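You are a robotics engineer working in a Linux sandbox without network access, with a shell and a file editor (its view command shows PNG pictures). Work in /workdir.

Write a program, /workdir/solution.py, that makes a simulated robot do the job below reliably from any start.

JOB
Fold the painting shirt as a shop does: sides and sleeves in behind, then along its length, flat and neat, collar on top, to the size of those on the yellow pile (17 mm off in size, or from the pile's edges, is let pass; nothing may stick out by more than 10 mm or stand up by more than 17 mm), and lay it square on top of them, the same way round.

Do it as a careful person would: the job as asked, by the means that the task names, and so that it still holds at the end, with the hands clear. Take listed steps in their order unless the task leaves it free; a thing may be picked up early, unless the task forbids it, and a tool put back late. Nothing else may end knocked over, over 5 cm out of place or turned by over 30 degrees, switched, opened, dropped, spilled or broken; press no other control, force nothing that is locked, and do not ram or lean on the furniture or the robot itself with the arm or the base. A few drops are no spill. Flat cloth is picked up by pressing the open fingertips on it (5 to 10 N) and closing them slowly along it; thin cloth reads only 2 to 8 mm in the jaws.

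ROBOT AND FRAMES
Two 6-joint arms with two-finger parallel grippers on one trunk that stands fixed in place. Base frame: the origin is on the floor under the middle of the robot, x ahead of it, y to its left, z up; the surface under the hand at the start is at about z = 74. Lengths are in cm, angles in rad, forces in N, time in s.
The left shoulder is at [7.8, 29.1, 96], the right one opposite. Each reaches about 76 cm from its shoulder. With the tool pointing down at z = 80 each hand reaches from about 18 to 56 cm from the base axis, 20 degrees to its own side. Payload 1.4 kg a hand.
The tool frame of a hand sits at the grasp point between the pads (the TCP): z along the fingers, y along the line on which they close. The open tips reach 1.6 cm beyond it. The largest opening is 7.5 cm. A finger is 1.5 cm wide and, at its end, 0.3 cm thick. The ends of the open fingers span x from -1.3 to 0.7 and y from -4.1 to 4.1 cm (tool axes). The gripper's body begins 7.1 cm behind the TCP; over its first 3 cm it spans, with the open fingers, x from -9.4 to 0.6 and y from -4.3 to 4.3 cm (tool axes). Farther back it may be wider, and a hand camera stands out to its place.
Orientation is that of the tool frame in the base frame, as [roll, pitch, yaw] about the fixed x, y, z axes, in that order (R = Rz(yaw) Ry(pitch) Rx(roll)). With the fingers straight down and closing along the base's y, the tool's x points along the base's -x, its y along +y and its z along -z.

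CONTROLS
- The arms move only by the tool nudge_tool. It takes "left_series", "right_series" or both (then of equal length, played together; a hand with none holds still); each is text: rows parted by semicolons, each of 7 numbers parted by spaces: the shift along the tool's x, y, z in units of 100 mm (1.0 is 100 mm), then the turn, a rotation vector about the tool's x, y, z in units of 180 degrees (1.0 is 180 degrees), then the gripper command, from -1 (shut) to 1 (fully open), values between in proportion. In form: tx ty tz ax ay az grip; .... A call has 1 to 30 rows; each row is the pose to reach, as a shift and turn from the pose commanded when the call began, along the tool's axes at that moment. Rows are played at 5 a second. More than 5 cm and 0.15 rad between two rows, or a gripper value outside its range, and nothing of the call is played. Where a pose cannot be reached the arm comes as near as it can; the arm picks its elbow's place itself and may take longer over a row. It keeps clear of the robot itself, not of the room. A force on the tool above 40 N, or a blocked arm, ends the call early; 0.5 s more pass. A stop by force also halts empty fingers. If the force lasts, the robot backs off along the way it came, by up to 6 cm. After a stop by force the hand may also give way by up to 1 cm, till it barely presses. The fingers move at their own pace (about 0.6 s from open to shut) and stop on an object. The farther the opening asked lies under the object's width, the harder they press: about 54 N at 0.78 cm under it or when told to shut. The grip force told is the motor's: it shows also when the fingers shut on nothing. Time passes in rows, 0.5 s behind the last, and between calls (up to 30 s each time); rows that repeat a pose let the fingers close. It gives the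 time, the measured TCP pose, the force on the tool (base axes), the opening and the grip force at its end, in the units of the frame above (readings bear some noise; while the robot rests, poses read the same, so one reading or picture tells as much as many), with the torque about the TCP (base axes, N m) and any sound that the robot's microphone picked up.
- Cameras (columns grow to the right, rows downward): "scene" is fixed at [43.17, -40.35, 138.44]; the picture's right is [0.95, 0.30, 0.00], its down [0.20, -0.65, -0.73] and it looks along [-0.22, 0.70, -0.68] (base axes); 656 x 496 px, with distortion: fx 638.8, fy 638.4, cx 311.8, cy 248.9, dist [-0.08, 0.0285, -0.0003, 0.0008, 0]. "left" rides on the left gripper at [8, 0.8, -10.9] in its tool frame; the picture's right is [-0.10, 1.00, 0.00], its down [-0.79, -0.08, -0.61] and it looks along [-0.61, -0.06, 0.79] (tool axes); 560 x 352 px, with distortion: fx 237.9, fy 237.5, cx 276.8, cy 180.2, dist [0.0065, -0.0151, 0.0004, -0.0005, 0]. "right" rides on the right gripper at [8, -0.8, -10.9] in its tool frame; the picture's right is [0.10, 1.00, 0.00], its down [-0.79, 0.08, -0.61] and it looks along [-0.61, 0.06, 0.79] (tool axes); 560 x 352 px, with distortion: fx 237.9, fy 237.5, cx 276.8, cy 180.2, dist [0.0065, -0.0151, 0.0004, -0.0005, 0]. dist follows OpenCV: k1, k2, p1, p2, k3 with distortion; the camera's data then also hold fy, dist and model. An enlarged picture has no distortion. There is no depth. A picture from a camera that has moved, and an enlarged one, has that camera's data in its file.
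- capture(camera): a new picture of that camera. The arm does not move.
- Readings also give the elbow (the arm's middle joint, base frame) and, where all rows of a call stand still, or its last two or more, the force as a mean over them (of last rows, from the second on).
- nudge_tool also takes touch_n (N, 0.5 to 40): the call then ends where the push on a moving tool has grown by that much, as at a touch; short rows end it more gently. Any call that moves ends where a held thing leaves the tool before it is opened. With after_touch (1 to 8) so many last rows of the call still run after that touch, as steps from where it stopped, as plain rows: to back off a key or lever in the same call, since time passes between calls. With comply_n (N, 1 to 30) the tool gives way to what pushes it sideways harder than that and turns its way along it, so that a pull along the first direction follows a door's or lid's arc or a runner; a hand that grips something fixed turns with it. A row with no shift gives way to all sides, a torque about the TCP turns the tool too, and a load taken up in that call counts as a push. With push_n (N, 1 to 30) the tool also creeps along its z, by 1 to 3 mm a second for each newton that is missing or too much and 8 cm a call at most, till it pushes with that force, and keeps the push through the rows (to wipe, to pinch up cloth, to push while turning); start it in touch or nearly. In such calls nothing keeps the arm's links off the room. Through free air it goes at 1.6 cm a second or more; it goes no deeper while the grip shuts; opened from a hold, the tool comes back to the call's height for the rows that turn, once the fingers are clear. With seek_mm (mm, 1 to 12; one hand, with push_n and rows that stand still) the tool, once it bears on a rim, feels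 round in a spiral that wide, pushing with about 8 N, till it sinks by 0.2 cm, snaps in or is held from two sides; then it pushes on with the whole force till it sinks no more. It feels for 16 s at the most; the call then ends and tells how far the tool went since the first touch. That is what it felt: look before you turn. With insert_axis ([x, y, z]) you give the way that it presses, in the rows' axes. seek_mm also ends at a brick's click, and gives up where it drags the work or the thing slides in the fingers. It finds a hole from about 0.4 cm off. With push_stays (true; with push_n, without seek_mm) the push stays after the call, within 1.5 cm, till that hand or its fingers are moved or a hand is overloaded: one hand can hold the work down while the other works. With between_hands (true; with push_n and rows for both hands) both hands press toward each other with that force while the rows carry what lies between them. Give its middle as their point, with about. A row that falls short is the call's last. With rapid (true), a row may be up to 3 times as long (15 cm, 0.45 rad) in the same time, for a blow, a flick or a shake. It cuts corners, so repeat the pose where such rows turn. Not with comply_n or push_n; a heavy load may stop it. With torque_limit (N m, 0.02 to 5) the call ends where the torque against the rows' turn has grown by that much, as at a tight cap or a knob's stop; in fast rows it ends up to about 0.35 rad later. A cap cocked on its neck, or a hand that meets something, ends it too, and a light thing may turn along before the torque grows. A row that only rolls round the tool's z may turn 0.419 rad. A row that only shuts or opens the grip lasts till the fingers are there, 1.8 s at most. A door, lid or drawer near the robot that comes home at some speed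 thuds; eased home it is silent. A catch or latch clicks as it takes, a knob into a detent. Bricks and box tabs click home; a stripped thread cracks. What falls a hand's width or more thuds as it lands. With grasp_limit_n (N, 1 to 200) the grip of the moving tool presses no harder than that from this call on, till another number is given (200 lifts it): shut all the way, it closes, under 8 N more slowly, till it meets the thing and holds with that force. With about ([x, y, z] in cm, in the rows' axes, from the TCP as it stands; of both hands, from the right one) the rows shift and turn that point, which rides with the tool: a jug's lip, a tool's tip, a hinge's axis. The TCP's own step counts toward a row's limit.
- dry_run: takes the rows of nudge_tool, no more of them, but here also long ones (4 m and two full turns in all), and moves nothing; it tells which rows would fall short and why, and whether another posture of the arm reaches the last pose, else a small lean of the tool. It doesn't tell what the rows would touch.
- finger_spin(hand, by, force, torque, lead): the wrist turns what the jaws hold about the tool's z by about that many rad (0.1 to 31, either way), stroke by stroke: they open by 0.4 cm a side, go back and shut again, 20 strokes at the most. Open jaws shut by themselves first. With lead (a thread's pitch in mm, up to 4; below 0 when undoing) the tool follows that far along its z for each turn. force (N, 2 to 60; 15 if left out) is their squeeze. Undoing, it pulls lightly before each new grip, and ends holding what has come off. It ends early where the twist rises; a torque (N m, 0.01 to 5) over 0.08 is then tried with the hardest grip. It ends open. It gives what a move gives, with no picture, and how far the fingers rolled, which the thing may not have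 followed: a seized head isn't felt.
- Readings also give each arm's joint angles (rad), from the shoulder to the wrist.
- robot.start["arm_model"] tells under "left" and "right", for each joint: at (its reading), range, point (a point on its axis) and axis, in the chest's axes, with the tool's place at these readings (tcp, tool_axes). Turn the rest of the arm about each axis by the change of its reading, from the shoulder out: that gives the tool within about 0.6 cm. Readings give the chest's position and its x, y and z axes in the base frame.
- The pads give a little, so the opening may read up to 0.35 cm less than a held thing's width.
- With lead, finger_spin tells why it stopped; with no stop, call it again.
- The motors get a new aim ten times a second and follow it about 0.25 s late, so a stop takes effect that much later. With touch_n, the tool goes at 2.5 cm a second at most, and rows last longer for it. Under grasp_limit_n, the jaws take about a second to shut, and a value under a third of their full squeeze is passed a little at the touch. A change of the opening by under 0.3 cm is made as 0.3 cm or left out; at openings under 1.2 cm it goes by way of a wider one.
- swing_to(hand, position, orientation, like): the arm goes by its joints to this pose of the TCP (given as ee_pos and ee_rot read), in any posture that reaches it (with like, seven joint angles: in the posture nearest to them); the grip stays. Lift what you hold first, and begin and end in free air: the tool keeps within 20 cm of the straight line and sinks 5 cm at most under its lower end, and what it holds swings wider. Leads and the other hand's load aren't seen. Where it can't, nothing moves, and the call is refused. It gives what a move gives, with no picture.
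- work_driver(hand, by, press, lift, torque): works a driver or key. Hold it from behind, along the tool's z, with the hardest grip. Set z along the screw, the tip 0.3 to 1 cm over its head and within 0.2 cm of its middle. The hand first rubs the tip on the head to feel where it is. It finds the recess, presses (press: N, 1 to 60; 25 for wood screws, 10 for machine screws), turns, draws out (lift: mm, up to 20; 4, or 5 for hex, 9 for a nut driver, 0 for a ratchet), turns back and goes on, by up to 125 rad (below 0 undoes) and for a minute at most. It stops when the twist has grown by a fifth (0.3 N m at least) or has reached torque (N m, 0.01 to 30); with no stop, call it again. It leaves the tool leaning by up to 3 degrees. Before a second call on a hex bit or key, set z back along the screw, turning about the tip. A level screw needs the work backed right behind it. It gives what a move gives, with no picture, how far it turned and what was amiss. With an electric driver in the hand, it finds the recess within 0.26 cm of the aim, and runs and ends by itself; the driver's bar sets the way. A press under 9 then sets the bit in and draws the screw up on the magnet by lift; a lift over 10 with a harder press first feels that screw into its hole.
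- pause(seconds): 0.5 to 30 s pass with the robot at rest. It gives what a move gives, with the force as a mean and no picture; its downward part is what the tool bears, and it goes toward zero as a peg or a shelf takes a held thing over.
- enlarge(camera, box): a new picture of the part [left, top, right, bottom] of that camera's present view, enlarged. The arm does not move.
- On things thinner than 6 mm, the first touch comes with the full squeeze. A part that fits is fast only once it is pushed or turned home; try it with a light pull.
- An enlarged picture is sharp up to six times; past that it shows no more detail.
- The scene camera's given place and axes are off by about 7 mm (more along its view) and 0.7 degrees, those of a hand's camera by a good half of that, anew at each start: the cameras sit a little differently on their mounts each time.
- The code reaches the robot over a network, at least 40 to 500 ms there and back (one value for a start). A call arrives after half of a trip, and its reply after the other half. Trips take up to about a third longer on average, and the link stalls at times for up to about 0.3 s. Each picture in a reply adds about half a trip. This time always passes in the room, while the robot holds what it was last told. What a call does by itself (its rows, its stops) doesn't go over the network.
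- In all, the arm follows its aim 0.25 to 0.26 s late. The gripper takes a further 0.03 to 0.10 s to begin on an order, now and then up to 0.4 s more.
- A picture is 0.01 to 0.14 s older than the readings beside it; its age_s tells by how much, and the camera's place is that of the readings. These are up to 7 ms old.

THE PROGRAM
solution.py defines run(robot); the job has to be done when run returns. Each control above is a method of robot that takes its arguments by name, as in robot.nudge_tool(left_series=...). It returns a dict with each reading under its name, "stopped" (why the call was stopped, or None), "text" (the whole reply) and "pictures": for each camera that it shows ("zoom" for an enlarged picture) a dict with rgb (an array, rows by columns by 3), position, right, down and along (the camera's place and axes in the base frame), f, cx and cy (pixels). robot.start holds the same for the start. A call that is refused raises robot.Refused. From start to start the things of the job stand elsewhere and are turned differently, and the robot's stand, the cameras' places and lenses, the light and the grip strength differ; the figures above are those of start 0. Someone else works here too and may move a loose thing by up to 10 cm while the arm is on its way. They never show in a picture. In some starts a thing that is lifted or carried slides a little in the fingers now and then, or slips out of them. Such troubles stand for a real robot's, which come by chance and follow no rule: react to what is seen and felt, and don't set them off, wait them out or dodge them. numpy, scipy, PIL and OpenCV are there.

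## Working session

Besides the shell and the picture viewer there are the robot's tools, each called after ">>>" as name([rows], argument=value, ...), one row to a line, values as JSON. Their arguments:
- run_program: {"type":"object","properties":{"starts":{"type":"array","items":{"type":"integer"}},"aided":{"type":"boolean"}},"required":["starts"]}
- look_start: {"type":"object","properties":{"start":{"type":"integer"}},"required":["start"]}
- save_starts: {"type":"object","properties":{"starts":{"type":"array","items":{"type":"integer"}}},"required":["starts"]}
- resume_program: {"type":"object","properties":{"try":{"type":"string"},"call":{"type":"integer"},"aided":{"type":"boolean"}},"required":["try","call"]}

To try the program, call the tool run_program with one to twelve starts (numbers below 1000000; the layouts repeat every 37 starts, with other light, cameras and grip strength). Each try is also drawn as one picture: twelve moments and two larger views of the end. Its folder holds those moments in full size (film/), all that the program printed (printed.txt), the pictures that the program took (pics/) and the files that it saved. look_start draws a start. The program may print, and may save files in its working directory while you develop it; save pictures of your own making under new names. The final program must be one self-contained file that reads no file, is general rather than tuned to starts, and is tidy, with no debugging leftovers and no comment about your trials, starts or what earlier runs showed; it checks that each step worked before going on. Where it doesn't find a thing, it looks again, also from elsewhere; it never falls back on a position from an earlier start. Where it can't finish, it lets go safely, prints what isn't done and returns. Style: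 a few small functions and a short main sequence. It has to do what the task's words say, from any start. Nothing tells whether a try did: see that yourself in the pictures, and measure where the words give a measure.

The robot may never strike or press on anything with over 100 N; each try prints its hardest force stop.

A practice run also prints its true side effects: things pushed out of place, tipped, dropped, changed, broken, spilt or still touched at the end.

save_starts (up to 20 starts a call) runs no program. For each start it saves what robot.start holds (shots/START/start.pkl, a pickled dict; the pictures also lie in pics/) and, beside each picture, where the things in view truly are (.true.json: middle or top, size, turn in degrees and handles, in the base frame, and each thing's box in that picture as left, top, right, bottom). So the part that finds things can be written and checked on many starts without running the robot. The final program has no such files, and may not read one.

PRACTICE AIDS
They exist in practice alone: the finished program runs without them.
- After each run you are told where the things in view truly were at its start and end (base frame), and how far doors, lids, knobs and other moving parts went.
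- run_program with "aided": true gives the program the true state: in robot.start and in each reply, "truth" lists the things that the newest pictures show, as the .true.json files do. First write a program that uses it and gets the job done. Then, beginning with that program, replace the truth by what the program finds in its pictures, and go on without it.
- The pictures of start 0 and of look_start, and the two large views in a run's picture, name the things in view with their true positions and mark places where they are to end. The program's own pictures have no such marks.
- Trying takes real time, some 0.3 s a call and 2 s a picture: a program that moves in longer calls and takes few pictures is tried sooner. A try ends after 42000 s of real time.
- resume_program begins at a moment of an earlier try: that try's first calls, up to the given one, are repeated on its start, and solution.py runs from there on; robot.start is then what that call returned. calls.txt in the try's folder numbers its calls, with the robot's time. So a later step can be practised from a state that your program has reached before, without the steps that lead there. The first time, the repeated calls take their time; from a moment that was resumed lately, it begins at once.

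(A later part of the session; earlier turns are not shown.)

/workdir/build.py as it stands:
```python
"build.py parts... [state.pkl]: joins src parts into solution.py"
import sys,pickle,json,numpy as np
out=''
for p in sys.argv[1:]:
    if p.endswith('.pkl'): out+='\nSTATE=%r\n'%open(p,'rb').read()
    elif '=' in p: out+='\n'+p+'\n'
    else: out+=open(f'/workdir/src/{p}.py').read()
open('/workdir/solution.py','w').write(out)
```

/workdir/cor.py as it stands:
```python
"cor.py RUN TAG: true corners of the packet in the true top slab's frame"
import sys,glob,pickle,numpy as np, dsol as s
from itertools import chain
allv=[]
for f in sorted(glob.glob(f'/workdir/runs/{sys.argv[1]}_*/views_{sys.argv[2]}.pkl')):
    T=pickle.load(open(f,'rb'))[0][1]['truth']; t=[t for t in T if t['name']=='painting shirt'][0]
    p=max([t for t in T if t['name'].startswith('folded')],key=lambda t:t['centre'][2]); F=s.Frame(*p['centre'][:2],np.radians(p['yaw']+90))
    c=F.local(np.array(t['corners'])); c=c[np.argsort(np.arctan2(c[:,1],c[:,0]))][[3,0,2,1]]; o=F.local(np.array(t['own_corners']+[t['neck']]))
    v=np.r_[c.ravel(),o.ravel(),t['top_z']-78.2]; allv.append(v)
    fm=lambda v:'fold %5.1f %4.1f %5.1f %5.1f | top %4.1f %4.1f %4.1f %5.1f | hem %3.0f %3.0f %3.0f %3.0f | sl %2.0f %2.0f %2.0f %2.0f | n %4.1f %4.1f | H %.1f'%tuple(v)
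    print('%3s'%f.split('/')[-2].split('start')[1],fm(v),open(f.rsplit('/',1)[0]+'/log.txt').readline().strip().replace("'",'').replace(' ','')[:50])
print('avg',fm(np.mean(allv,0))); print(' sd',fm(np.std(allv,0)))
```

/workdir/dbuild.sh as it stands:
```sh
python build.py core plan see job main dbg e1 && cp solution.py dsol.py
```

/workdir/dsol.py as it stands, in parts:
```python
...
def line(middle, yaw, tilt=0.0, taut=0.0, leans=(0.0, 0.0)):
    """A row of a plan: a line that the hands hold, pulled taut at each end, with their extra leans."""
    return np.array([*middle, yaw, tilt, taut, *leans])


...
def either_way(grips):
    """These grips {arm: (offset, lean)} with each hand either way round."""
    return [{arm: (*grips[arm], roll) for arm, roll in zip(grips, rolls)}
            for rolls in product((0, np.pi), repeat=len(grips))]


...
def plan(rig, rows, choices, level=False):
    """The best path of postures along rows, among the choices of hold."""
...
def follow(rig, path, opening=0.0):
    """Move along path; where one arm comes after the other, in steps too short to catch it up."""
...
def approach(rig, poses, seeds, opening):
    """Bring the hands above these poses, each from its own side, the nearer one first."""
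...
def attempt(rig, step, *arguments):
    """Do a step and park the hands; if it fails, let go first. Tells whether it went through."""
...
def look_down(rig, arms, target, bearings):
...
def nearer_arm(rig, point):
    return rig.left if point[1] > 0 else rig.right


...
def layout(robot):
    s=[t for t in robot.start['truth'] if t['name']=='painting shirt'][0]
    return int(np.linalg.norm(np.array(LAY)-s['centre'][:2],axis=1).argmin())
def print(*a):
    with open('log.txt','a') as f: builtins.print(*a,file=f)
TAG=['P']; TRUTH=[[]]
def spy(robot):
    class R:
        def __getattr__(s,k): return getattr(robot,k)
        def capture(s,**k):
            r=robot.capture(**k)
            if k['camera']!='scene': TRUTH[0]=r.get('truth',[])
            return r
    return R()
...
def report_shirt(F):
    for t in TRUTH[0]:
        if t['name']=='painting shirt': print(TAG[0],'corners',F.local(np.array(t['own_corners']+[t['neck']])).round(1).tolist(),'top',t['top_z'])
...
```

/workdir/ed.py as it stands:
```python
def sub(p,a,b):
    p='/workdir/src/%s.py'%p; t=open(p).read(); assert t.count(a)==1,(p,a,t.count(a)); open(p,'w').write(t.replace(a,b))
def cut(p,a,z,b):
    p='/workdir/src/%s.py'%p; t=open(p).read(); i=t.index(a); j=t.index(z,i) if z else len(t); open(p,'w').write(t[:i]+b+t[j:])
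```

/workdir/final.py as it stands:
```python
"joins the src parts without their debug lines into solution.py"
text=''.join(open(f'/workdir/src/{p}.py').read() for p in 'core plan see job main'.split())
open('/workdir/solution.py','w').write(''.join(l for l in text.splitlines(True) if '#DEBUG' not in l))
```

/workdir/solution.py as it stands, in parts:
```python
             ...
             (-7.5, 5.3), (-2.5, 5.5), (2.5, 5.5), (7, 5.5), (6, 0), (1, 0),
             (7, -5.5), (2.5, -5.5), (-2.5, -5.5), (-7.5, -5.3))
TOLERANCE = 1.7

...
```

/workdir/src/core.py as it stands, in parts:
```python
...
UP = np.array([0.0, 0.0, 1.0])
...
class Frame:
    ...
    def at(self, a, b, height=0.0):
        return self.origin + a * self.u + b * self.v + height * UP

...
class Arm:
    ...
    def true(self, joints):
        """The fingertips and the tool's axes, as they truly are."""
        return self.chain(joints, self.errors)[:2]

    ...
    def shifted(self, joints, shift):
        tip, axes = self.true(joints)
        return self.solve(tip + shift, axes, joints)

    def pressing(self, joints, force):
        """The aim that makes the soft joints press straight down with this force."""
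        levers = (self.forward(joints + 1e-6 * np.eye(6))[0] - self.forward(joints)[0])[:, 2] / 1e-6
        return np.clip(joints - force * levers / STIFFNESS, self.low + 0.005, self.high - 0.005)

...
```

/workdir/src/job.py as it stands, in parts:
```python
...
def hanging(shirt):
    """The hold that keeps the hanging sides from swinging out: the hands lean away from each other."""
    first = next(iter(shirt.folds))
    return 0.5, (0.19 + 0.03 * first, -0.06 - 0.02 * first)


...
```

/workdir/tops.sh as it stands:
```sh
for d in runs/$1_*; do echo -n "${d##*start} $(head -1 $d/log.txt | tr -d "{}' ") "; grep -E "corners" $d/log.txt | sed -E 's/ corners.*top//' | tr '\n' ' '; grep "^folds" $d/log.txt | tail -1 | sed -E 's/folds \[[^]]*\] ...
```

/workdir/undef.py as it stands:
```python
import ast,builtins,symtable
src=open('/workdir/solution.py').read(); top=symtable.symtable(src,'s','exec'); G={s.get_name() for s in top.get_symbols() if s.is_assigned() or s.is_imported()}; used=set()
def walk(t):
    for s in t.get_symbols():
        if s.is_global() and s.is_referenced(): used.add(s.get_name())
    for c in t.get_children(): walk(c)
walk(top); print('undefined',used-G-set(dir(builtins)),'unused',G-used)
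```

```bash
cd /workdir && python - <<'E'
from ed import *
sub('job',"""    return 0.5, (0.19 + 0.03 * first, -0.06 - 0.02 * first)
""","""    if 'leans' in V: return 0.5, np.array(V['leans'])  #DEBUG
    return 0.5, (0.19 + 0.03 * first, -0.06 - 0.02 * first)
""")
E
cat > src/e1.py <<'E'

V={}
BASE={}
VAR={7:dict(leans=(.1,-.2)),23:dict(leans=(.24,-.02)),26:dict(leans=(.24,-.02)),16:dict(leans=(.24,-.02)),15:dict(leans=(.24,-.02)),22:dict(leans=(.24,-.02))}
def check(rig,tag):
    TAG[0]=tag; look_down(rig,[rig.right],rig.pile.at(0,0,5),(.7,-.7)); report_shirt(rig.pile)
def pat2(rig,S,yaw,force):
    arm = nearer_arm(rig, rig.pile.origin)
    spots = [line(rig.pile.at(a, b, 5), rig.pile.angle+yaw) for a, b in S]
    path = plan(rig, spots, either_way({arm: (0, 0)}), level=True)
    approach(rig, {arm: arm.true(path[0][arm])}, path[0], 5)
    rows = []
    for touch in path:
        above, near, down = shifted(touch, 5.5 * UP), shifted(touch, 1.5 * UP), {arm: arm.pressing(touch[arm], force)}
        rows += [above, above, near, touch, down, down, near, above, above]
    follow(rig, rows + [shifted(path[-1], 11 * UP)], 5)
def extra(rig):
    report_shirt(rig.pile)
    attempt(rig,pat2,[(-1,-3.0),(-3,-3.3),(-5,-3.6),(-7,-3.9),(-9,-3.9)],0,5); check(rig,'S')
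    attempt(rig,pat2,[(0,-5),(-2,-5.5),(-4,-6),(-5.5,-6),(-7,-6.3)],np.pi/2,5); check(rig,'T')
main=run
def run(robot):
    robot=spy(robot); V.update(BASE); V.update(VAR.get(layout(robot),{})); print(VAR.get(layout(robot))); globals().update({k:v for k,v in V.items() if k.isupper()}); t=time.time()
    main(robot); print('real',time.time()-t)
E
bash dbuild.sh; OMP_NUM_THREADS=1 python mock.py 7 23; python -c "print([37*k+l for k,l in ((116,7),(117,7),(118,7),(119,7),(120,7),(121,7),(116,23),(117,23),(116,26),(116,16),(116,15),(116,22))])"
```

```text
 7 travel via left [-0.52 -0.32  2.11  1.25  0.83  1.4 ] [-0.46  0.3   2.43  0.37  0.61  1.7 ] | 1.4/1.7@6 g2 | 0.9/1.4@9 g5 | 0.0/0.6@12 g7 | 0.7/0.7@0 g4 | 0.0/0.0@11 | 0.0/0.0@1 | 0.0/0.0@0 | 
 23 1.0/1.3@22 g4 | 1.0/1.5@9 g5 | push to (31.3 -25.1 13) | 0.0/0.0@0 | 0.0/0.7@12 g7 | 0.8/0.8@0 g4 | 0.0/0.1@7 | 0.0/0.0@1 | 0.0/0.0@0 | push to (32.0 -32.1 -2) | 0.0/0.0@0 | [4299, 4336, 4373, 4410, 4447, 4484, 4315, 4352, 4318, 4308, 4307, 4314]
```

>>> run_program(starts=[4299,4336,4373,4410,4447,4484,4315,4352,4318,4308,4307,4314], aided=true)

```text
start 4299: the program ran to its end; ended at 293 s after 169 calls; force stops 0; side effects: none; picture: runs/049_start4299/film.png
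truly, at the start (base frame, cm): painting shirt middle [44.4, 13.0, 74.2], its own corners (two of the hem, then the upper outer ends) [[22.4, 31.1, 74.2], [20.2, -2.1, 74.2], [54.2, -13.0, 74.3], [57.5, 37.4, 74.3]], the middle of its top edge [64.7, 11.6, 74.2], 100% lying open; folded painting shirt middle [32.8, -21.8, 77.1], turned -91.0 degrees; folded painting shirt middle [33.8, -21.7, 75.0], turned -94.0 degrees
truly, at the end (base frame, cm): painting shirt middle [32.1, -21.5, 79.3], its own corners (two of the hem, then the upper outer ends) [[41.0, -19.1, 78.5], [41.0, -25.1, 78.5], [36.2, -17.3, 79.0], [36.6, -26.9, 79.8]], the middle of its top edge [43.5, -22.4, 78.3], 27% lying open; folded painting shirt middle [32.8, -21.8, 77.1], turned -91.0 degrees; folded painting shirt middle [33.8, -21.7, 75.0], turned -94.0 degrees

start 4336: the program ran to its end; ended at 258 s after 168 calls; force stops 0; side effects: none; picture: runs/049_start4336/film.png
truly, at the start (base frame, cm): painting shirt middle [44.4, 13.0, 74.2], its own corners (two of the hem, then the upper outer ends) [[22.4, 31.1, 74.2], [20.2, -2.1, 74.2], [54.2, -13.0, 74.3], [57.5, 37.4, 74.3]], the middle of its top edge [64.7, 11.6, 74.2], 100% lying open; folded painting shirt middle [32.8, -21.8, 77.1], turned -91.0 degrees; folded painting shirt middle [33.8, -21.7, 75.0], turned -94.0 degrees
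truly, at the end (base frame, cm): painting shirt middle [32.2, -21.6, 79.4], its own corners (two of the hem, then the upper outer ends) [[40.2, -20.9, 78.5], [41.6, -24.8, 78.5], [35.0, -19.8, 79.1], [36.6, -27.4, 80.0]], the middle of its top edge [43.6, -22.5, 78.3], 26% lying open; folded painting shirt middle [32.8, -21.8, 77.1], turned -91.0 degrees; folded painting shirt middle [33.8, -21.7, 75.0], turned -94.0 degrees

start 4373: the program ran to its end; ended at 249 s after 165 calls; force stops 0; side effects: none; picture: runs/049_start4373/film.png
truly, at the start (base frame, cm): painting shirt middle [44.4, 13.0, 74.2], its own corners (two of the hem, then the upper outer ends) [[22.4, 31.1, 74.2], [20.2, -2.1, 74.2], [54.2, -13.0, 74.3], [57.5, 37.4, 74.3]], the middle of its top edge [64.6, 11.6, 74.2], 100% lying open; folded painting shirt middle [32.8, -21.8, 77.1], turned -91.0 degrees; folded painting shirt middle [33.8, -21.6, 75.0], turned -94.0 degrees
truly, at the end (base frame, cm): painting shirt middle [31.9, -21.7, 79.3], its own corners (two of the hem, then the upper outer ends) [[40.7, -21.2, 78.6], [41.4, -26.3, 78.6], [34.9, -17.0, 79.0], [35.0, -27.7, 79.5]], the middle of its top edge [43.5, -23.2, 78.3], 26% lying open; folded painting shirt middle [32.8, -21.8, 77.1], turned -91.0 degrees; folded painting shirt middle [33.8, -21.6, 75.0], turned -94.0 degrees

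start 4410: the program ran to its end; ended at 269 s after 162 calls; force stops 0; side effects: none; picture: runs/049_start4410/film.png
truly, at the start (base frame, cm): painting shirt middle [44.4, 13.0, 74.2], its own corners (two of the hem, then the upper outer ends) [[22.4, 31.1, 74.2], [20.2, -2.1, 74.2], [54.2, -13.0, 74.3], [57.5, 37.4, 74.3]], the middle of its top edge [64.6, 11.6, 74.2], 100% lying open; folded painting shirt middle [32.8, -21.8, 77.1], turned -91.0 degrees; folded painting shirt middle [33.8, -21.6, 75.0], turned -94.0 degrees
truly, at the end (base frame, cm): painting shirt middle [32.1, -22.2, 79.4], its own corners (two of the hem, then the upper outer ends) [[41.1, -20.8, 78.5], [41.6, -25.2, 78.6], [38.1, -19.4, 79.2], [35.1, -28.2, 79.6]], the middle of its top edge [43.7, -23.2, 78.3], 26% lying open; folded painting shirt middle [32.8, -21.8, 77.1], turned -91.0 degrees; folded painting shirt middle [33.8, -21.6, 75.0], turned -94.0 degrees

start 4447: the program ran to its end; ended at 291 s after 162 calls; force stops 0; side effects: none; picture: runs/049_start4447/film.png
truly, at the start (base frame, cm): painting shirt middle [44.4, 13.0, 74.2], its own corners (two of the hem, then the upper outer ends) [[22.4, 31.1, 74.2], [20.2, -2.1, 74.2], [54.2, -13.0, 74.3], [57.5, 37.4, 74.3]], the middle of its top edge [64.6, 11.6, 74.2], 100% lying open; folded painting shirt middle [32.8, -21.8, 77.1], turned -91.0 degrees; folded painting shirt middle [33.8, -21.6, 75.0], turned -94.0 degrees
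truly, at the end (base frame, cm): painting shirt middle [32.2, -21.3, 79.4], its own corners (two of the hem, then the upper outer ends) [[41.6, -19.2, 78.8], [41.6, -25.3, 78.4], [36.2, -17.7, 79.1], [36.5, -27.9, 80.4]], the middle of its top edge [42.9, -22.7, 78.4], 26% lying open; folded painting shirt middle [32.8, -21.8, 77.1], turned -91.0 degrees; folded painting shirt middle [33.8, -21.6, 75.0], turned -94.0 degrees

start 4484: the program ran to its end; ended at 287 s after 168 calls; force stops 0; side effects: none; picture: runs/049_start4484/film.png
truly, at the start (base frame, cm): painting shirt middle [44.4, 13.0, 74.2], its own corners (two of the hem, then the upper outer ends) [[22.4, 31.1, 74.2], [20.2, -2.1, 74.2], [54.2, -13.0, 74.3], [57.5, 37.4, 74.3]], the middle of its top edge [64.7, 11.6, 74.2], 100% lying open; folded painting shirt middle [32.8, -21.8, 77.1], turned -91.0 degrees; folded painting shirt middle [33.8, -21.7, 75.0], turned -94.0 degrees
truly, at the end (base frame, cm): painting shirt middle [32.1, -22.4, 79.4], its own corners (two of the hem, then the upper outer ends) [[42.1, -20.1, 78.5], [39.7, -25.2, 78.4], [37.1, -19.0, 79.0], [35.0, -28.9, 79.9]], the middle of its top edge [43.7, -23.4, 78.3], 26% lying open; folded painting shirt middle [32.8, -21.8, 77.1], turned -91.0 degrees; folded painting shirt middle [33.8, -21.7, 75.0], turned -94.0 degrees

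start 4315: the program ran to its end; ended at 300 s after 192 calls; force stops 0; side effects: none; picture: runs/049_start4315/film.png
truly, at the start (base frame, cm): painting shirt middle [43.9, 2.6, 74.2], its own corners (two of the hem, then the upper outer ends) [[18.6, 15.8, 74.2], [23.3, -17.2, 74.2], [58.8, -20.8, 74.3], [51.7, 29.2, 74.3]], the middle of its top edge [64.0, 5.4, 74.2], 100% lying open; folded painting shirt middle [31.0, -32.5, 77.1], turned -90.0 degrees; folded painting shirt middle [32.0, -32.1, 75.0], turned -92.0 degrees
truly, at the end (base frame, cm): painting shirt middle [30.5, -31.6, 79.3], its own corners (two of the hem, then the upper outer ends) [[39.9, -26.7, 78.5], [39.6, -32.8, 78.6], [34.2, -25.2, 79.6], [35.4, -35.6, 79.1]], the middle of its top edge [42.1, -31.2, 78.3], 26% lying open; folded painting shirt middle [31.3, -32.1, 77.1], turned -85.0 degrees; folded painting shirt middle [32.6, -31.7, 75.0], turned -89.0 degrees

start 4352: the program ran to its end; ended at 288 s after 190 calls; force stops 0; side effects: none; picture: runs/049_start4352/film.png
truly, at the start (base frame, cm): painting shirt middle [43.9, 2.6, 74.2], its own corners (two of the hem, then the upper outer ends) [[18.6, 15.8, 74.2], [23.3, -17.1, 74.2], [58.8, -20.8, 74.3], [51.7, 29.2, 74.3]], the middle of its top edge [64.0, 5.5, 74.2], 100% lying open; folded painting shirt middle [31.0, -32.4, 77.1], turned -90.0 degrees; folded painting shirt middle [32.0, -32.1, 75.0], turned -92.0 degrees
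truly, at the end (base frame, cm): painting shirt middle [30.5, -32.0, 79.4], its own corners (two of the hem, then the upper outer ends) [[39.3, -27.0, 78.3], [38.8, -33.1, 78.7], [33.8, -27.4, 79.4], [33.8, -35.2, 79.3]], the middle of its top edge [42.2, -31.3, 78.3], 27% lying open; folded painting shirt middle [31.5, -32.1, 77.1], turned -86.0 degrees; folded painting shirt middle [32.7, -31.5, 75.0], turned -88.0 degrees

start 4318: the program ran to its end; ended at 338 s after 195 calls; force stops 0; side effects: none; picture: runs/049_start4318/film.png
truly, at the start (base frame, cm): painting shirt middle [43.3, 2.0, 74.2], its own corners (two of the hem, then the upper outer ends) [[21.4, 20.2, 74.2], [19.1, -13.0, 74.2], [53.0, -24.0, 74.3], [56.5, 26.3, 74.3]], the middle of its top edge [63.5, 0.5, 74.2], 100% lying open; folded painting shirt middle [31.2, -41.9, 77.1], turned -75.0 degrees; folded painting shirt middle [32.2, -40.7, 75.0], turned -78.0 degrees
truly, at the end (base frame, cm): painting shirt middle [29.6, -41.6, 79.4], its own corners (two of the hem, then the upper outer ends) [[38.5, -37.3, 78.5], [37.9, -41.0, 78.6], [32.2, -35.5, 80.4], [36.4, -45.7, 79.6]], the middle of its top edge [40.9, -40.5, 78.3], 27% lying open; folded painting shirt middle [30.7, -41.4, 77.1], turned -78.0 degrees; folded painting shirt middle [31.8, -40.4, 75.0], turned -79.0 degrees

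start 4308: the program ran to its end; ended at 256 s after 165 calls; force stops 0; side effects: none; picture: runs/049_start4308/film.png
truly, at the start (base frame, cm): painting shirt middle [46.9, 1.8, 74.2], its own corners (two of the hem, then the upper outer ends) [[22.3, 16.2, 74.2], [25.4, -17.0, 74.2], [60.7, -22.3, 74.3], [56.0, 27.9, 74.3]], the middle of its top edge [67.1, 3.6, 74.2], 100% lying open; folded painting shirt middle [31.0, -31.7, 77.1], turned -90.0 degrees; folded painting shirt middle [32.0, -31.4, 75.0], turned -92.0 degrees
truly, at the end (base frame, cm): painting shirt middle [29.8, -31.2, 79.2], its own corners (two of the hem, then the upper outer ends) [[39.5, -28.4, 78.6], [38.8, -34.5, 78.6], [34.5, -26.9, 79.9], [33.5, -36.0, 79.2]], the middle of its top edge [41.5, -30.6, 78.3], 28% lying open; folded painting shirt middle [31.0, -31.7, 77.1], turned -89.0 degrees; folded painting shirt middle [32.0, -31.4, 75.0], turned -92.0 degrees

start 4307: the program ran to its end; ended at 306 s after 205 calls; force stops 0; side effects: none; picture: runs/049_start4307/film.png
truly, at the start (base frame, cm): painting shirt middle [46.0, -1.4, 74.2], its own corners (two of the hem, then the upper outer ends) [[21.8, 13.6, 74.2], [24.1, -19.6, 74.2], [59.2, -25.7, 74.3], [55.7, 24.6, 74.3]], the middle of its top edge [66.2, 0.1, 74.2], 100% lying open; folded painting shirt middle [46.9, -48.3, 77.1], turned -115.0 degrees; folded painting shirt middle [47.8, -47.8, 75.0], turned -118.0 degrees
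truly, at the end (base frame, cm): painting shirt middle [46.1, -48.1, 79.4], its own corners (two of the hem, then the upper outer ends) [[56.6, -50.1, 78.4], [53.6, -53.6, 78.8], [51.7, -45.1, 79.7], [46.5, -54.1, 79.0]], the middle of its top edge [55.4, -53.9, 78.3], 26% lying open; folded painting shirt middle [47.4, -48.1, 77.1], turned -117.0 degrees; folded painting shirt middle [48.1, -47.8, 75.0], turned -118.0 degrees

start 4314: the program ran to its end; ended at 288 s after 197 calls; force stops 0; side effects: none; picture: runs/049_start4314/film.png
truly, at the start (base frame, cm): painting shirt middle [45.9, 0.9, 74.2], its own corners (two of the hem, then the upper outer ends) [[20.2, 13.3, 74.2], [26.0, -19.5, 74.2], [61.5, -22.0, 74.3], [52.9, 27.7, 74.3]], the middle of its top edge [65.9, 4.4, 74.2], 100% lying open; folded painting shirt middle [32.9, -40.6, 77.1], turned -112.0 degrees; folded painting shirt middle [33.8, -40.2, 75.0], turned -115.0 degrees
truly, at the end (base frame, cm): painting shirt middle [33.2, -40.2, 79.3], its own corners (two of the hem, then the upper outer ends) [[43.0, -39.4, 78.3], [40.0, -46.9, 78.6], [39.6, -37.6, 79.9], [35.5, -45.9, 79.1]], the middle of its top edge [43.0, -44.9, 78.3], 27% lying open; folded painting shirt middle [33.4, -40.4, 77.1], turned -115.0 degrees; folded painting shirt middle [34.3, -40.1, 75.0], turned -116.0 degrees
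```

```bash
cd /workdir && export OMP_NUM_THREADS=1; python fin.py 049 E 6 8; cp pics/C.png pics/C1.png; python fin.py 049 T 6 8; python - <<'P'
import cv2,numpy as np
a,b=cv2.imread('pics/C1.png'),cv2.imread('pics/C.png'); h=len(a)//2
cv2.imwrite('pics/T.png',np.vstack([a[:h],b[:h],a[h:]]))
P
python cor.py 049 E; bash tops.sh 049 | cut -d' ' -f1,3-
```

```text
4299 fold -10.5  8.7 -10.0  -6.4 | top 10.4  8.8  8.7  -9.9 | hem   8   3   8  -3 | sl  3  5  4 -5 | n 10.7 -0.3 | H 4.2 {leans:(0.1,-0.2)}
4307 fold -10.0  7.7 -11.5  -8.1 | top  9.1  7.4  9.4  -9.5 | hem   9   2   8  -2 | sl  2  5  2 -6 | n  9.7 -1.7 | H 3.1 {leans:(0.24,-0.02)}
4308 fold -11.3  8.5 -11.1  -7.1 | top  9.1 10.0 10.4  -7.0 | hem   8   3   8  -3 | sl  4  5  2 -4 | n 10.5  1.1 | H 2.8 {leans:(0.24,-0.02)}
4314 fold -10.5  7.6  -9.5  -8.1 | top  8.2 10.4 10.8  -8.0 | hem   8   5   9  -3 | sl  4  5  4 -4 | n 10.5  0.1 | H 2.9 {leans:(0.24,-0.02)}
4315 fold -10.5  7.8 -10.9  -7.8 | top  8.3 10.6 10.5  -8.0 | hem   9   5   8  -1 | sl  3  7  4 -4 | n 10.7 -0.0 | H 3.0 {leans:(0.24,-0.02)}
4318 fold  -9.6  8.4 -11.4  -7.7 | top  9.3  8.9  9.6  -9.2 | hem   9   2   7  -1 | sl  3  6  5 -5 | n 10.2 -1.1 | H 3.3 {leans:(0.24,-0.02)}
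4336 fold  -9.9  8.8 -10.9  -7.2 | top 11.0  8.3  9.8  -8.3 | hem   7   1   9  -3 | sl  2  2  4 -6 | n 10.8 -0.4 | H 3.2 {leans:(0.1,-0.2)}
4352 fold -11.2  7.0 -10.0  -6.7 | top 10.2  8.3 11.0  -8.1 | hem   8   5   7  -1 | sl  3  5  2 -3 | n 10.7  0.1 | H 4.5 {leans:(0.24,-0.02)}
4373 fold -10.4  8.7 -10.8  -6.4 | top 11.5  6.9  8.9  -9.0 | hem   8   1   9  -4 | sl  2  5  2 -6 | n 10.7 -1.2 | H 3.5 {leans:(0.1,-0.2)}
4410 fold -10.5  8.0  -9.8  -6.2 | top 11.9  5.8  8.3  -9.8 | hem   8   1   9  -3 | sl  5  2  2 -6 | n 10.9 -1.2 | H 4.1 {leans:(0.1,-0.2)}
4447 fold -10.3  8.7  -9.6  -6.8 | top 10.3  8.1  8.5  -9.4 | hem   9   3   9  -3 | sl  3  4  4 -6 | n 10.1 -0.7 | H 3.7 {leans:(0.1,-0.2)}
4484 fold -10.0  7.7 -10.9  -7.8 | top 11.7  6.6  8.6  -9.2 | hem   9   2   7  -3 | sl  4  3  2 -7 | n 10.9 -1.3 | H 3.7 {leans:(0.1,-0.2)}
avg fold -10.4  8.1 -10.5  -7.2 | top 10.1  8.3  9.5  -8.8 | hem   8   3   8  -3 | sl  3  4  3 -5 | n 10.5 -0.6 | H 3.5
 sd fold   0.5  0.6   0.7   0.7 | top  1.2  1.5  0.9   0.8 | hem   1   1   1   1 | sl  1  1  1  1 | n  0.4  0.8 | H 0.5
4299 A 75.8 B 77.0 C 82.6 E 82.4 S 81.5 T 82.3 [-1, 1] [9.2 7.7 6.4 8. ]  left 0.87  right 0.75  
4307 A 76.3 B 76.5 C 82.1 E 81.3 S 81.3 T 81.3 [1, -1] [9.1 7.2 7.3 8.2]  left 0.63  right 0.86  
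4308 A 75.9 B 76.4 C 82.9 E 81.0 S 81.0 T 81.0 [1, -1] [9.2 7.5 7.  8.1]  left 0.64  right 0.84  
4314 A 76.0 B 76.4 C 82.3 E 81.1 S 81.2 T 81.1 [1, -1] [9.8 8.2 6.5 8.2]  left 0.90  right 0.87  
4315 A 76.0 B 76.6 C 82.4 E 81.2 S 81.2 T 81.3 [1, -1] [8.5 7.9 8.1 7. ]  left 0.68  right 0.72  
4318 A 76.3 B 76.5 C 82.6 E 81.5 S 81.5 T 81.5 [1, -1] [9.4 7.2 7.9 8.1]  left 0.88  right 0.84  
4336 A 75.9 B 76.4 C 82.7 E 81.4 S 81.3 T 81.3 [-1, 1] [8.9 7.7 6.6 8.2]  left 0.65  right 0.76  
4352 A 76.0 B 76.7 C 83.6 E 82.7 S 81.5 T 81.2 [1, -1] [8.3 7.1 7.7 7.6]  left 0.70  right 0.64  
4373 A 76.0 B 77.1 C 83.2 E 81.7 S 81.6 T 81.5 [-1, 1] [9.  7.4 8.1 7.2]  left 0.65  right 0.72  
4410 A 76.1 B 77.0 C 82.5 E 82.3 S 82.2 T 82.1 [-1, 1] [7.1 8.5 8.  6.5]  left 0.87  right 0.75  
4447 A 76.0 B 76.8 C 82.0 E 81.9 S 81.6 T 81.2 [-1, 1] [9.7 7.2 6.8 7.9]  left 0.73  right 0.87  
4484 A 76.0 B 76.7 C 82.8 E 81.9 S 81.9 T 81.8 [-1, 1] [9.7 7.4 6.9 7. ]  left 0.71  right 0.81  
```

View /workdir/pics/T.png

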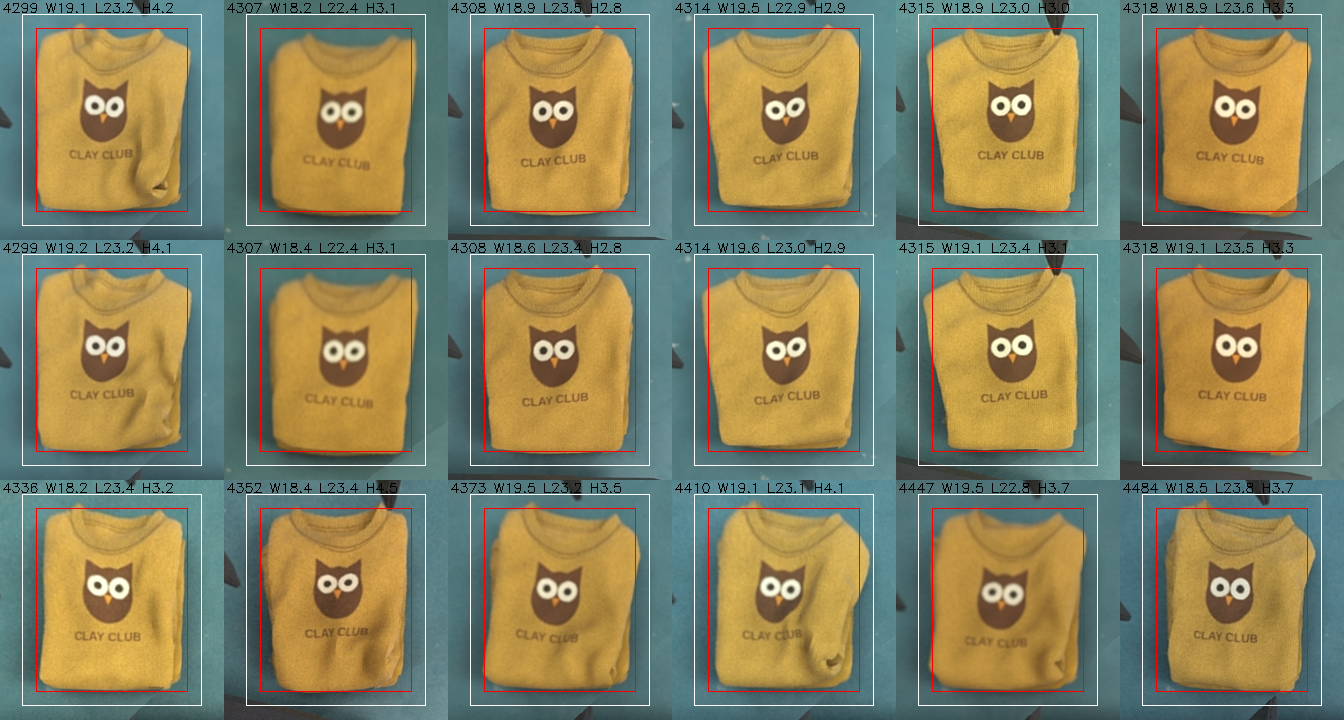

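```bash
cd /workdir && python - <<'E'
from ed import *
sub('job',"""    if 'leans' in V: return 0.5, np.array(V['leans'])  #DEBUG
    return 0.5, (0.19 + 0.03 * first, -0.06 - 0.02 * first)
""","""    return 0.5, (0.2 + 0.04 * first, -0.03)
""")
sub('core',"""             (7, -5.5), (2.5, -5.5), (-2.5, -5.5), (-7.5, -5.3))
""","""             (7, -5.5), (2.5, -5.5), (-2.5, -5.5), (-7.5, -5.3), (-8, -2.8), (-8, 3.6), (-4, 3.4),
             (-1, -3), (-3, -3.3), (-5, -3.6), (-7, -3.9), (-9, -3.9))
""")
E
cp old/v11/e1.py src/e1.py; bash dbuild.sh; export OMP_NUM_THREADS=1
(python mock.py 7 23 26 & python mock.py 4 11 24 & wait) | cut -c1-260; echo
python final.py; python undef.py; grep -n -E "V\[|M\[|TAG|DEBUG|V\.get| in V" solution.py; awk 'length>120' solution.py; grep -n "print(" solution.py; mkdir -p old/v13; cp src/*.py old/v13/; cp solution.py old/final_050.py; diff old/final_048.py solution.py
```

```text
 7 travel via left [-0.52 -0.32  2.11  1.25  0.83  1.4 ] [-0.46  0.3   2.43  0.37  0.61  1.7 ] | 1.4/1.7@6 g2 | 0.9/1.4@9 g5 | 0.0/0.6@12 g7 | 0.7/0.7@0 g4 | 0.0/0.0@11 | 
 23 1.0/1.3@22 g4 | 1.0/1.5@9 g5 | push to (31.3 -25.1 13) | 0.0/0.0@0 | 0.0/0.7@12 g7 | 0.8/0.8@0 g4 | 0.0/0.1@7 | push to (32.0 -32.1 -2) | 0.0/0.0@0 | 
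 26 1.3/1.5@6 g3 | 0.9/1.6@9 g5 | push to (30.6 -30.8 7) | 0.0/0.0@0 | 0.0/0.5@12 g7 | 0.8/0.8@0 g4 | 0.0/0.3@7 | push to (32.2 -40.7 12) | 0.0/0.0@0 | 
 4 travel via left [-0.06  0.59  1.35  1.16  1.14  1.7 ] [-0.45 -0.01  1.85  1.18  0.85  1.4 ] | travel via left [-0.06  0.59  1.35  1.16  1.14  1.7 ] [-0.43  0.52  2.08  0.48  0.61  1.7 ] | 1.4/2.1@6 g3 | 1.2/1.5@9 g4 | 0.2/0.4@14 g7 | 0.7/0.7@0 g4 | 0.0/0.0@
 11 1.5/2.0@21 g2 | 1.0/1.9@9 g4 | push to (49.0 -21.6 9) | 0.3/0.3@0 | 0.0/0.3@16 g7 | 0.7/0.7@0 g4 | 0.1/0.2@11 | push to (50.6 -31.5 9) | 0.0/0.0@0 | 
 24 0.8/1.2@9 g5 | 0.8/1.4@9 g5 | push to (30.4 -32.4 7) | 0.0/0.0@0 | 0.0/0.6@12 g7 | 0.8/0.8@0 g4 | 0.0/0.4@7 | push to (30.9 -36.4 7) | 0.0/0.0@11 | 

undefined set() unused {'run'}
684:        print("Drawing back:", error)
1079:    print("The pile with the shirt on it measures %.1f by %.1f cm." % tuple(high - low))
1157:        print("Not done: %s; %s." % (job, error))
54c54,55
<              (7, -5.5), (2.5, -5.5), (-2.5, -5.5), (-7.5, -5.3))
---
>              (7, -5.5), (2.5, -5.5), (-2.5, -5.5), (-7.5, -5.3), (-8, -2.8), (-8, 3.6), (-4, 3.4),
>              (-1, -3), (-3, -3.3), (-5, -3.6), (-7, -3.9), (-9, -3.9))
963c964
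<     return 0.5, (0.19 + 0.03 * first, -0.06 - 0.02 * first)
---
>     return 0.5, (0.2 + 0.04 * first, -0.03)
```

>>> run_program(starts=[1134,1135,1136,1137,1138,1139,1140,1141,1142,1143,1144,1145])

```text
start 1134: the program ran to its end; ended at 293 s after 135 calls; force stops 0; side effects: none; picture: runs/050_start1134/film.png
truly, at the start (base frame, cm): painting shirt middle [47.0, 6.8, 74.2], its own corners (two of the hem, then the upper outer ends) [[20.0, 16.0, 74.2], [29.7, -15.9, 74.2], [65.3, -14.0, 74.3], [50.6, 34.3, 74.3]], the middle of its top edge [66.4, 12.7, 74.2], 100% lying open; folded painting shirt middle [29.8, -37.6, 77.1], turned -81.0 degrees; folded painting shirt middle [30.9, -36.4, 75.0], turned -83.0 degrees
truly, at the end (base frame, cm): painting shirt middle [28.7, -37.9, 79.2], its own corners (two of the hem, then the upper outer ends) [[37.6, -33.2, 78.5], [36.3, -40.7, 78.6], [33.3, -31.1, 79.8], [34.7, -38.0, 78.3]], the middle of its top edge [40.2, -36.4, 78.3], 30% lying open; folded painting shirt middle [29.8, -37.6, 77.1], turned -81.0 degrees; folded painting shirt middle [30.9, -36.4, 75.0], turned -83.0 degrees
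The pile with the shirt on it measures 23.2 by 20.7 cm.
Not done: folding the shirt onto the pile; the shirt reaches too far over the pile's edges.

start 1135: the program ran to its end; ended at 272 s after 164 calls; force stops 0; side effects: none; picture: runs/050_start1135/film.png
truly, at the start (base frame, cm): painting shirt middle [43.1, 6.0, 74.2], its own corners (two of the hem, then the upper outer ends) [[17.0, 17.6, 74.2], [23.8, -15.0, 74.2], [59.5, -16.3, 74.3], [49.2, 33.1, 74.3]], the middle of its top edge [63.0, 10.2, 74.2], 100% lying open; folded painting shirt middle [35.4, -41.6, 77.1], turned -77.0 degrees; folded painting shirt middle [36.5, -40.4, 75.0], turned -80.0 degrees
truly, at the end (base frame, cm): painting shirt middle [34.6, -41.9, 79.4], its own corners (two of the hem, then the upper outer ends) [[42.7, -39.3, 78.7], [42.7, -41.7, 78.3], [36.9, -37.3, 80.6], [36.8, -38.0, 80.6]], the middle of its top edge [46.1, -41.3, 78.3], 27% lying open; folded painting shirt middle [35.1, -41.4, 77.1], turned -81.0 degrees; folded painting shirt middle [36.2, -40.4, 75.0], turned -81.0 degrees
The pile with the shirt on it measures 22.7 by 18.6 cm.

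start 1136: the program ran to its end; ended at 308 s after 178 calls; force stops 0; side effects: none; picture: runs/050_start1136/film.png
truly, at the start (base frame, cm): painting shirt middle [43.3, 2.0, 74.2], its own corners (two of the hem, then the upper outer ends) [[21.4, 20.2, 74.2], [19.1, -13.0, 74.2], [53.0, -24.0, 74.3], [56.5, 26.3, 74.3]], the middle of its top edge [63.5, 0.5, 74.2], 100% lying open; folded painting shirt middle [31.2, -41.9, 77.1], turned -75.0 degrees; folded painting shirt middle [32.2, -40.7, 75.0], turned -78.0 degrees
truly, at the end (base frame, cm): painting shirt middle [30.1, -42.0, 79.3], its own corners (two of the hem, then the upper outer ends) [[38.0, -38.7, 78.5], [38.6, -41.8, 78.6], [32.5, -35.5, 79.6], [34.9, -46.4, 79.2]], the middle of its top edge [41.9, -40.9, 78.3], 27% lying open; folded painting shirt middle [31.2, -41.9, 77.1], turned -78.0 degrees; folded painting shirt middle [32.3, -40.8, 75.0], turned -78.0 degrees
The pile with the shirt on it measures 23.3 by 18.5 cm.

start 1137: the program ran to its end; ended at 267 s after 160 calls; force stops 0; side effects: none; picture: runs/050_start1137/film.png
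truly, at the start (base frame, cm): painting shirt middle [46.9, 2.2, 74.2], its own corners (two of the hem, then the upper outer ends) [[22.5, 17.0, 74.2], [25.2, -16.2, 74.2], [60.4, -22.0, 74.3], [56.3, 28.3, 74.3]], the middle of its top edge [67.1, 3.9, 74.2], 100% lying open; folded painting shirt middle [39.0, -41.1, 77.1], turned -93.0 degrees; folded painting shirt middle [40.0, -41.1, 75.0], turned -96.0 degrees
truly, at the end (base frame, cm): painting shirt middle [39.0, -41.2, 79.3], its own corners (two of the hem, then the upper outer ends) [[48.0, -38.7, 78.6], [47.2, -43.6, 78.9], [43.7, -36.7, 79.8], [44.2, -41.9, 78.9]], the middle of its top edge [50.8, -42.3, 78.4], 27% lying open; folded painting shirt middle [39.9, -40.9, 77.1], turned -95.0 degrees; folded painting shirt middle [40.9, -41.0, 75.0], turned -95.0 degrees
The pile with the shirt on it measures 23.3 by 19.0 cm.

start 1138: the program ran to its end; ended at 256 s after 163 calls; force stops 0; side effects: none; picture: runs/050_start1138/film.png
truly, at the start (base frame, cm): painting shirt middle [43.6, 4.6, 74.2], its own corners (two of the hem, then the upper outer ends) [[23.1, 24.5, 74.2], [18.3, -8.5, 74.2], [51.2, -22.0, 74.3], [58.6, 27.9, 74.3]], the middle of its top edge [63.7, 1.6, 74.2], 100% lying open; folded painting shirt middle [37.7, -42.9, 77.1], turned -68.0 degrees; folded painting shirt middle [38.5, -42.1, 75.0], turned -71.0 degrees
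truly, at the end (base frame, cm): painting shirt middle [35.5, -43.2, 79.4], its own corners (two of the hem, then the upper outer ends) [[43.2, -38.4, 78.3], [46.7, -45.4, 78.4], [36.4, -41.0, 80.0], [35.7, -38.7, 80.6]], the middle of its top edge [46.5, -42.4, 78.3], 26% lying open; folded painting shirt middle [36.4, -43.2, 77.1], turned -72.0 degrees; folded painting shirt middle [37.3, -42.4, 75.0], turned -72.0 degrees
The pile with the shirt on it measures 22.3 by 18.7 cm.

start 1139: the program ran to its end; ended at 243 s after 165 calls; force stops 0; side effects: none; picture: runs/050_start1139/film.png
truly, at the start (base frame, cm): painting shirt middle [43.9, 6.8, 74.2], its own corners (two of the hem, then the upper outer ends) [[17.6, 17.9, 74.2], [25.0, -14.6, 74.2], [60.7, -15.2, 74.3], [49.4, 34.0, 74.3]], the middle of its top edge [63.7, 11.4, 74.2], 100% lying open; folded painting shirt middle [31.8, -35.1, 77.1], turned -109.0 degrees; folded painting shirt middle [32.7, -34.8, 75.0], turned -112.0 degrees
truly, at the end (base frame, cm): painting shirt middle [31.6, -33.9, 79.2], its own corners (two of the hem, then the upper outer ends) [[41.8, -35.0, 78.6], [39.2, -39.7, 78.6], [37.6, -29.6, 79.6], [35.4, -37.3, 78.9]], the middle of its top edge [41.7, -38.4, 78.3], 28% lying open; folded painting shirt middle [32.6, -34.9, 77.1], turned -110.0 degrees; folded painting shirt middle [33.5, -35.0, 75.0], turned -110.0 degrees
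The pile with the shirt on it measures 22.3 by 19.6 cm.

start 1140: the program ran to its end; ended at 320 s after 179 calls; force stops 0; side effects: none; picture: runs/050_start1140/film.png
truly, at the start (base frame, cm): painting shirt middle [43.3, -2.7, 74.2], its own corners (two of the hem, then the upper outer ends) [[20.9, 14.9, 74.2], [19.5, -18.4, 74.2], [53.7, -28.4, 74.3], [55.8, 22.0, 74.3]], the middle of its top edge [63.6, -3.6, 74.2], 100% lying open; folded painting shirt middle [33.6, -38.9, 77.1], turned -84.0 degrees; folded painting shirt middle [34.8, -38.1, 75.0], turned -87.0 degrees
truly, at the end (base frame, cm): painting shirt middle [33.1, -38.1, 79.3], its own corners (two of the hem, then the upper outer ends) [[42.3, -36.3, 78.6], [40.9, -39.2, 78.8], [37.4, -31.9, 79.7], [36.3, -39.4, 79.7]], the middle of its top edge [44.8, -37.0, 78.3], 27% lying open; folded painting shirt middle [33.7, -38.4, 77.1], turned -87.0 degrees; folded painting shirt middle [34.9, -37.9, 75.0], turned -87.0 degrees
The pile with the shirt on it measures 22.8 by 18.2 cm.

start 1141: the program ran to its end; ended at 304 s after 134 calls; force stops 0; side effects: none; picture: runs/050_start1141/film.png
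truly, at the start (base frame, cm): painting shirt middle [46.0, 4.4, 74.2], its own corners (two of the hem, then the upper outer ends) [[21.5, 19.0, 74.2], [24.4, -14.2, 74.2], [59.6, -19.8, 74.3], [55.3, 30.5, 74.3]], the middle of its top edge [66.2, 6.1, 74.2], 100% lying open; folded painting shirt middle [37.5, -32.8, 77.1], turned -84.0 degrees; folded painting shirt middle [38.7, -32.0, 75.0], turned -87.0 degrees
truly, at the end (base frame, cm): painting shirt middle [36.8, -32.2, 79.4], its own corners (two of the hem, then the upper outer ends) [[43.5, -27.8, 78.8], [43.9, -33.6, 78.3], [39.5, -26.7, 79.5], [40.7, -31.4, 80.5]], the middle of its top edge [49.2, -31.9, 78.2], 28% lying open; folded painting shirt middle [37.5, -32.8, 77.1], turned -84.0 degrees; folded painting shirt middle [38.7, -32.0, 75.0], turned -87.0 degrees
The pile with the shirt on it measures 23.4 by 18.8 cm.

start 1142: the program ran to its end; ended at 281 s after 169 calls; force stops 0; side effects: none; picture: runs/050_start1142/film.png
truly, at the start (base frame, cm): painting shirt middle [45.7, 1.2, 74.2], its own corners (two of the hem, then the upper outer ends) [[19.7, 13.0, 74.2], [26.3, -19.7, 74.2], [61.9, -21.2, 74.3], [51.9, 28.2, 74.2]], the middle of its top edge [65.6, 5.2, 74.2], 100% lying open; folded painting shirt middle [33.0, -45.5, 77.1], turned -117.0 degrees; folded painting shirt middle [33.8, -45.1, 75.0], turned -119.0 degrees
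truly, at the end (base frame, cm): painting shirt middle [33.8, -45.4, 79.4], its own corners (two of the hem, then the upper outer ends) [[41.8, -47.0, 78.5], [40.9, -52.3, 78.6], [41.3, -44.1, 80.6], [36.1, -51.1, 79.3]], the middle of its top edge [43.5, -50.3, 78.3], 27% lying open; folded painting shirt middle [34.0, -45.8, 77.1], turned -119.0 degrees; folded painting shirt middle [34.9, -45.6, 75.0], turned -119.0 degrees
The pile with the shirt on it measures 22.5 by 19.5 cm.

start 1143: the program ran to its end; ended at 309 s after 167 calls; force stops 0; side effects: none; picture: runs/050_start1143/film.png
truly, at the start (base frame, cm): painting shirt middle [47.6, -4.3, 74.2], its own corners (two of the hem, then the upper outer ends) [[22.2, 8.6, 74.2], [27.2, -24.3, 74.2], [62.8, -27.5, 74.3], [55.1, 22.4, 74.3]], the middle of its top edge [67.7, -1.2, 74.2], 100% lying open; folded painting shirt middle [34.3, -43.5, 77.1], turned -92.0 degrees; folded painting shirt middle [35.3, -43.4, 75.0], turned -94.0 degrees
truly, at the end (base frame, cm): painting shirt middle [33.6, -42.7, 79.3], its own corners (two of the hem, then the upper outer ends) [[42.1, -40.9, 78.4], [42.1, -46.4, 78.5], [38.9, -37.7, 80.1], [39.5, -48.2, 79.4]], the middle of its top edge [45.3, -44.6, 78.3], 27% lying open; folded painting shirt middle [34.6, -42.9, 77.1], turned -95.0 degrees; folded painting shirt middle [35.6, -43.1, 75.0], turned -95.0 degrees
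The pile with the shirt on it measures 22.9 by 19.1 cm.

start 1144: the program ran to its end; ended at 279 s after 158 calls; force stops 0; side effects: none; picture: runs/050_start1144/film.png
truly, at the start (base frame, cm): painting shirt middle [43.5, 11.1, 74.2], its own corners (two of the hem, then the upper outer ends) [[17.1, 22.0, 74.2], [24.8, -10.4, 74.2], [60.5, -10.8, 74.3], [48.9, 38.3, 74.3]], the middle of its top edge [63.2, 15.8, 74.2], 100% lying open; folded painting shirt middle [34.5, -37.1, 77.1], turned -106.0 degrees; folded painting shirt middle [35.5, -37.1, 75.0], turned -109.0 degrees
truly, at the end (base frame, cm): painting shirt middle [34.6, -36.8, 79.4], its own corners (two of the hem, then the upper outer ends) [[42.9, -37.3, 78.7], [41.2, -39.7, 79.1], [40.5, -33.0, 80.3], [38.7, -39.1, 79.1]], the middle of its top edge [45.8, -40.0, 78.3], 27% lying open; folded painting shirt middle [35.3, -36.8, 77.1], turned -106.0 degrees; folded painting shirt middle [36.2, -37.1, 75.0], turned -107.0 degrees
The pile with the shirt on it measures 23.0 by 18.5 cm.

start 1145: the program ran to its end; ended at 284 s after 165 calls; force stops 0; side effects: none; picture: runs/050_start1145/film.png
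truly, at the start (base frame, cm): painting shirt middle [52.8, 6.2, 74.2], its own corners (two of the hem, then the upper outer ends) [[26.0, 15.8, 74.2], [35.1, -16.2, 74.2], [70.7, -15.0, 74.3], [56.9, 33.6, 74.3]], the middle of its top edge [72.3, 11.7, 74.2], 100% lying open; folded painting shirt middle [39.8, -34.8, 77.1], turned -102.0 degrees; folded painting shirt middle [40.8, -35.0, 75.0], turned -105.0 degrees
truly, at the end (base frame, cm): painting shirt middle [39.7, -34.7, 79.3], its own corners (two of the hem, then the upper outer ends) [[50.3, -34.5, 78.6], [48.0, -41.5, 78.6], [45.1, -29.6, 79.5], [42.7, -35.3, 78.6]], the middle of its top edge [51.0, -37.1, 78.3], 27% lying open; folded painting shirt middle [40.7, -34.7, 77.1], turned -102.0 degrees; folded painting shirt middle [41.6, -35.3, 75.0], turned -103.0 degrees
The pile with the shirt on it measures 22.5 by 19.7 cm.
```

```bash
cd /workdir && OMP_NUM_THREADS=1 python un.py 050
```

```text
(no output)
```

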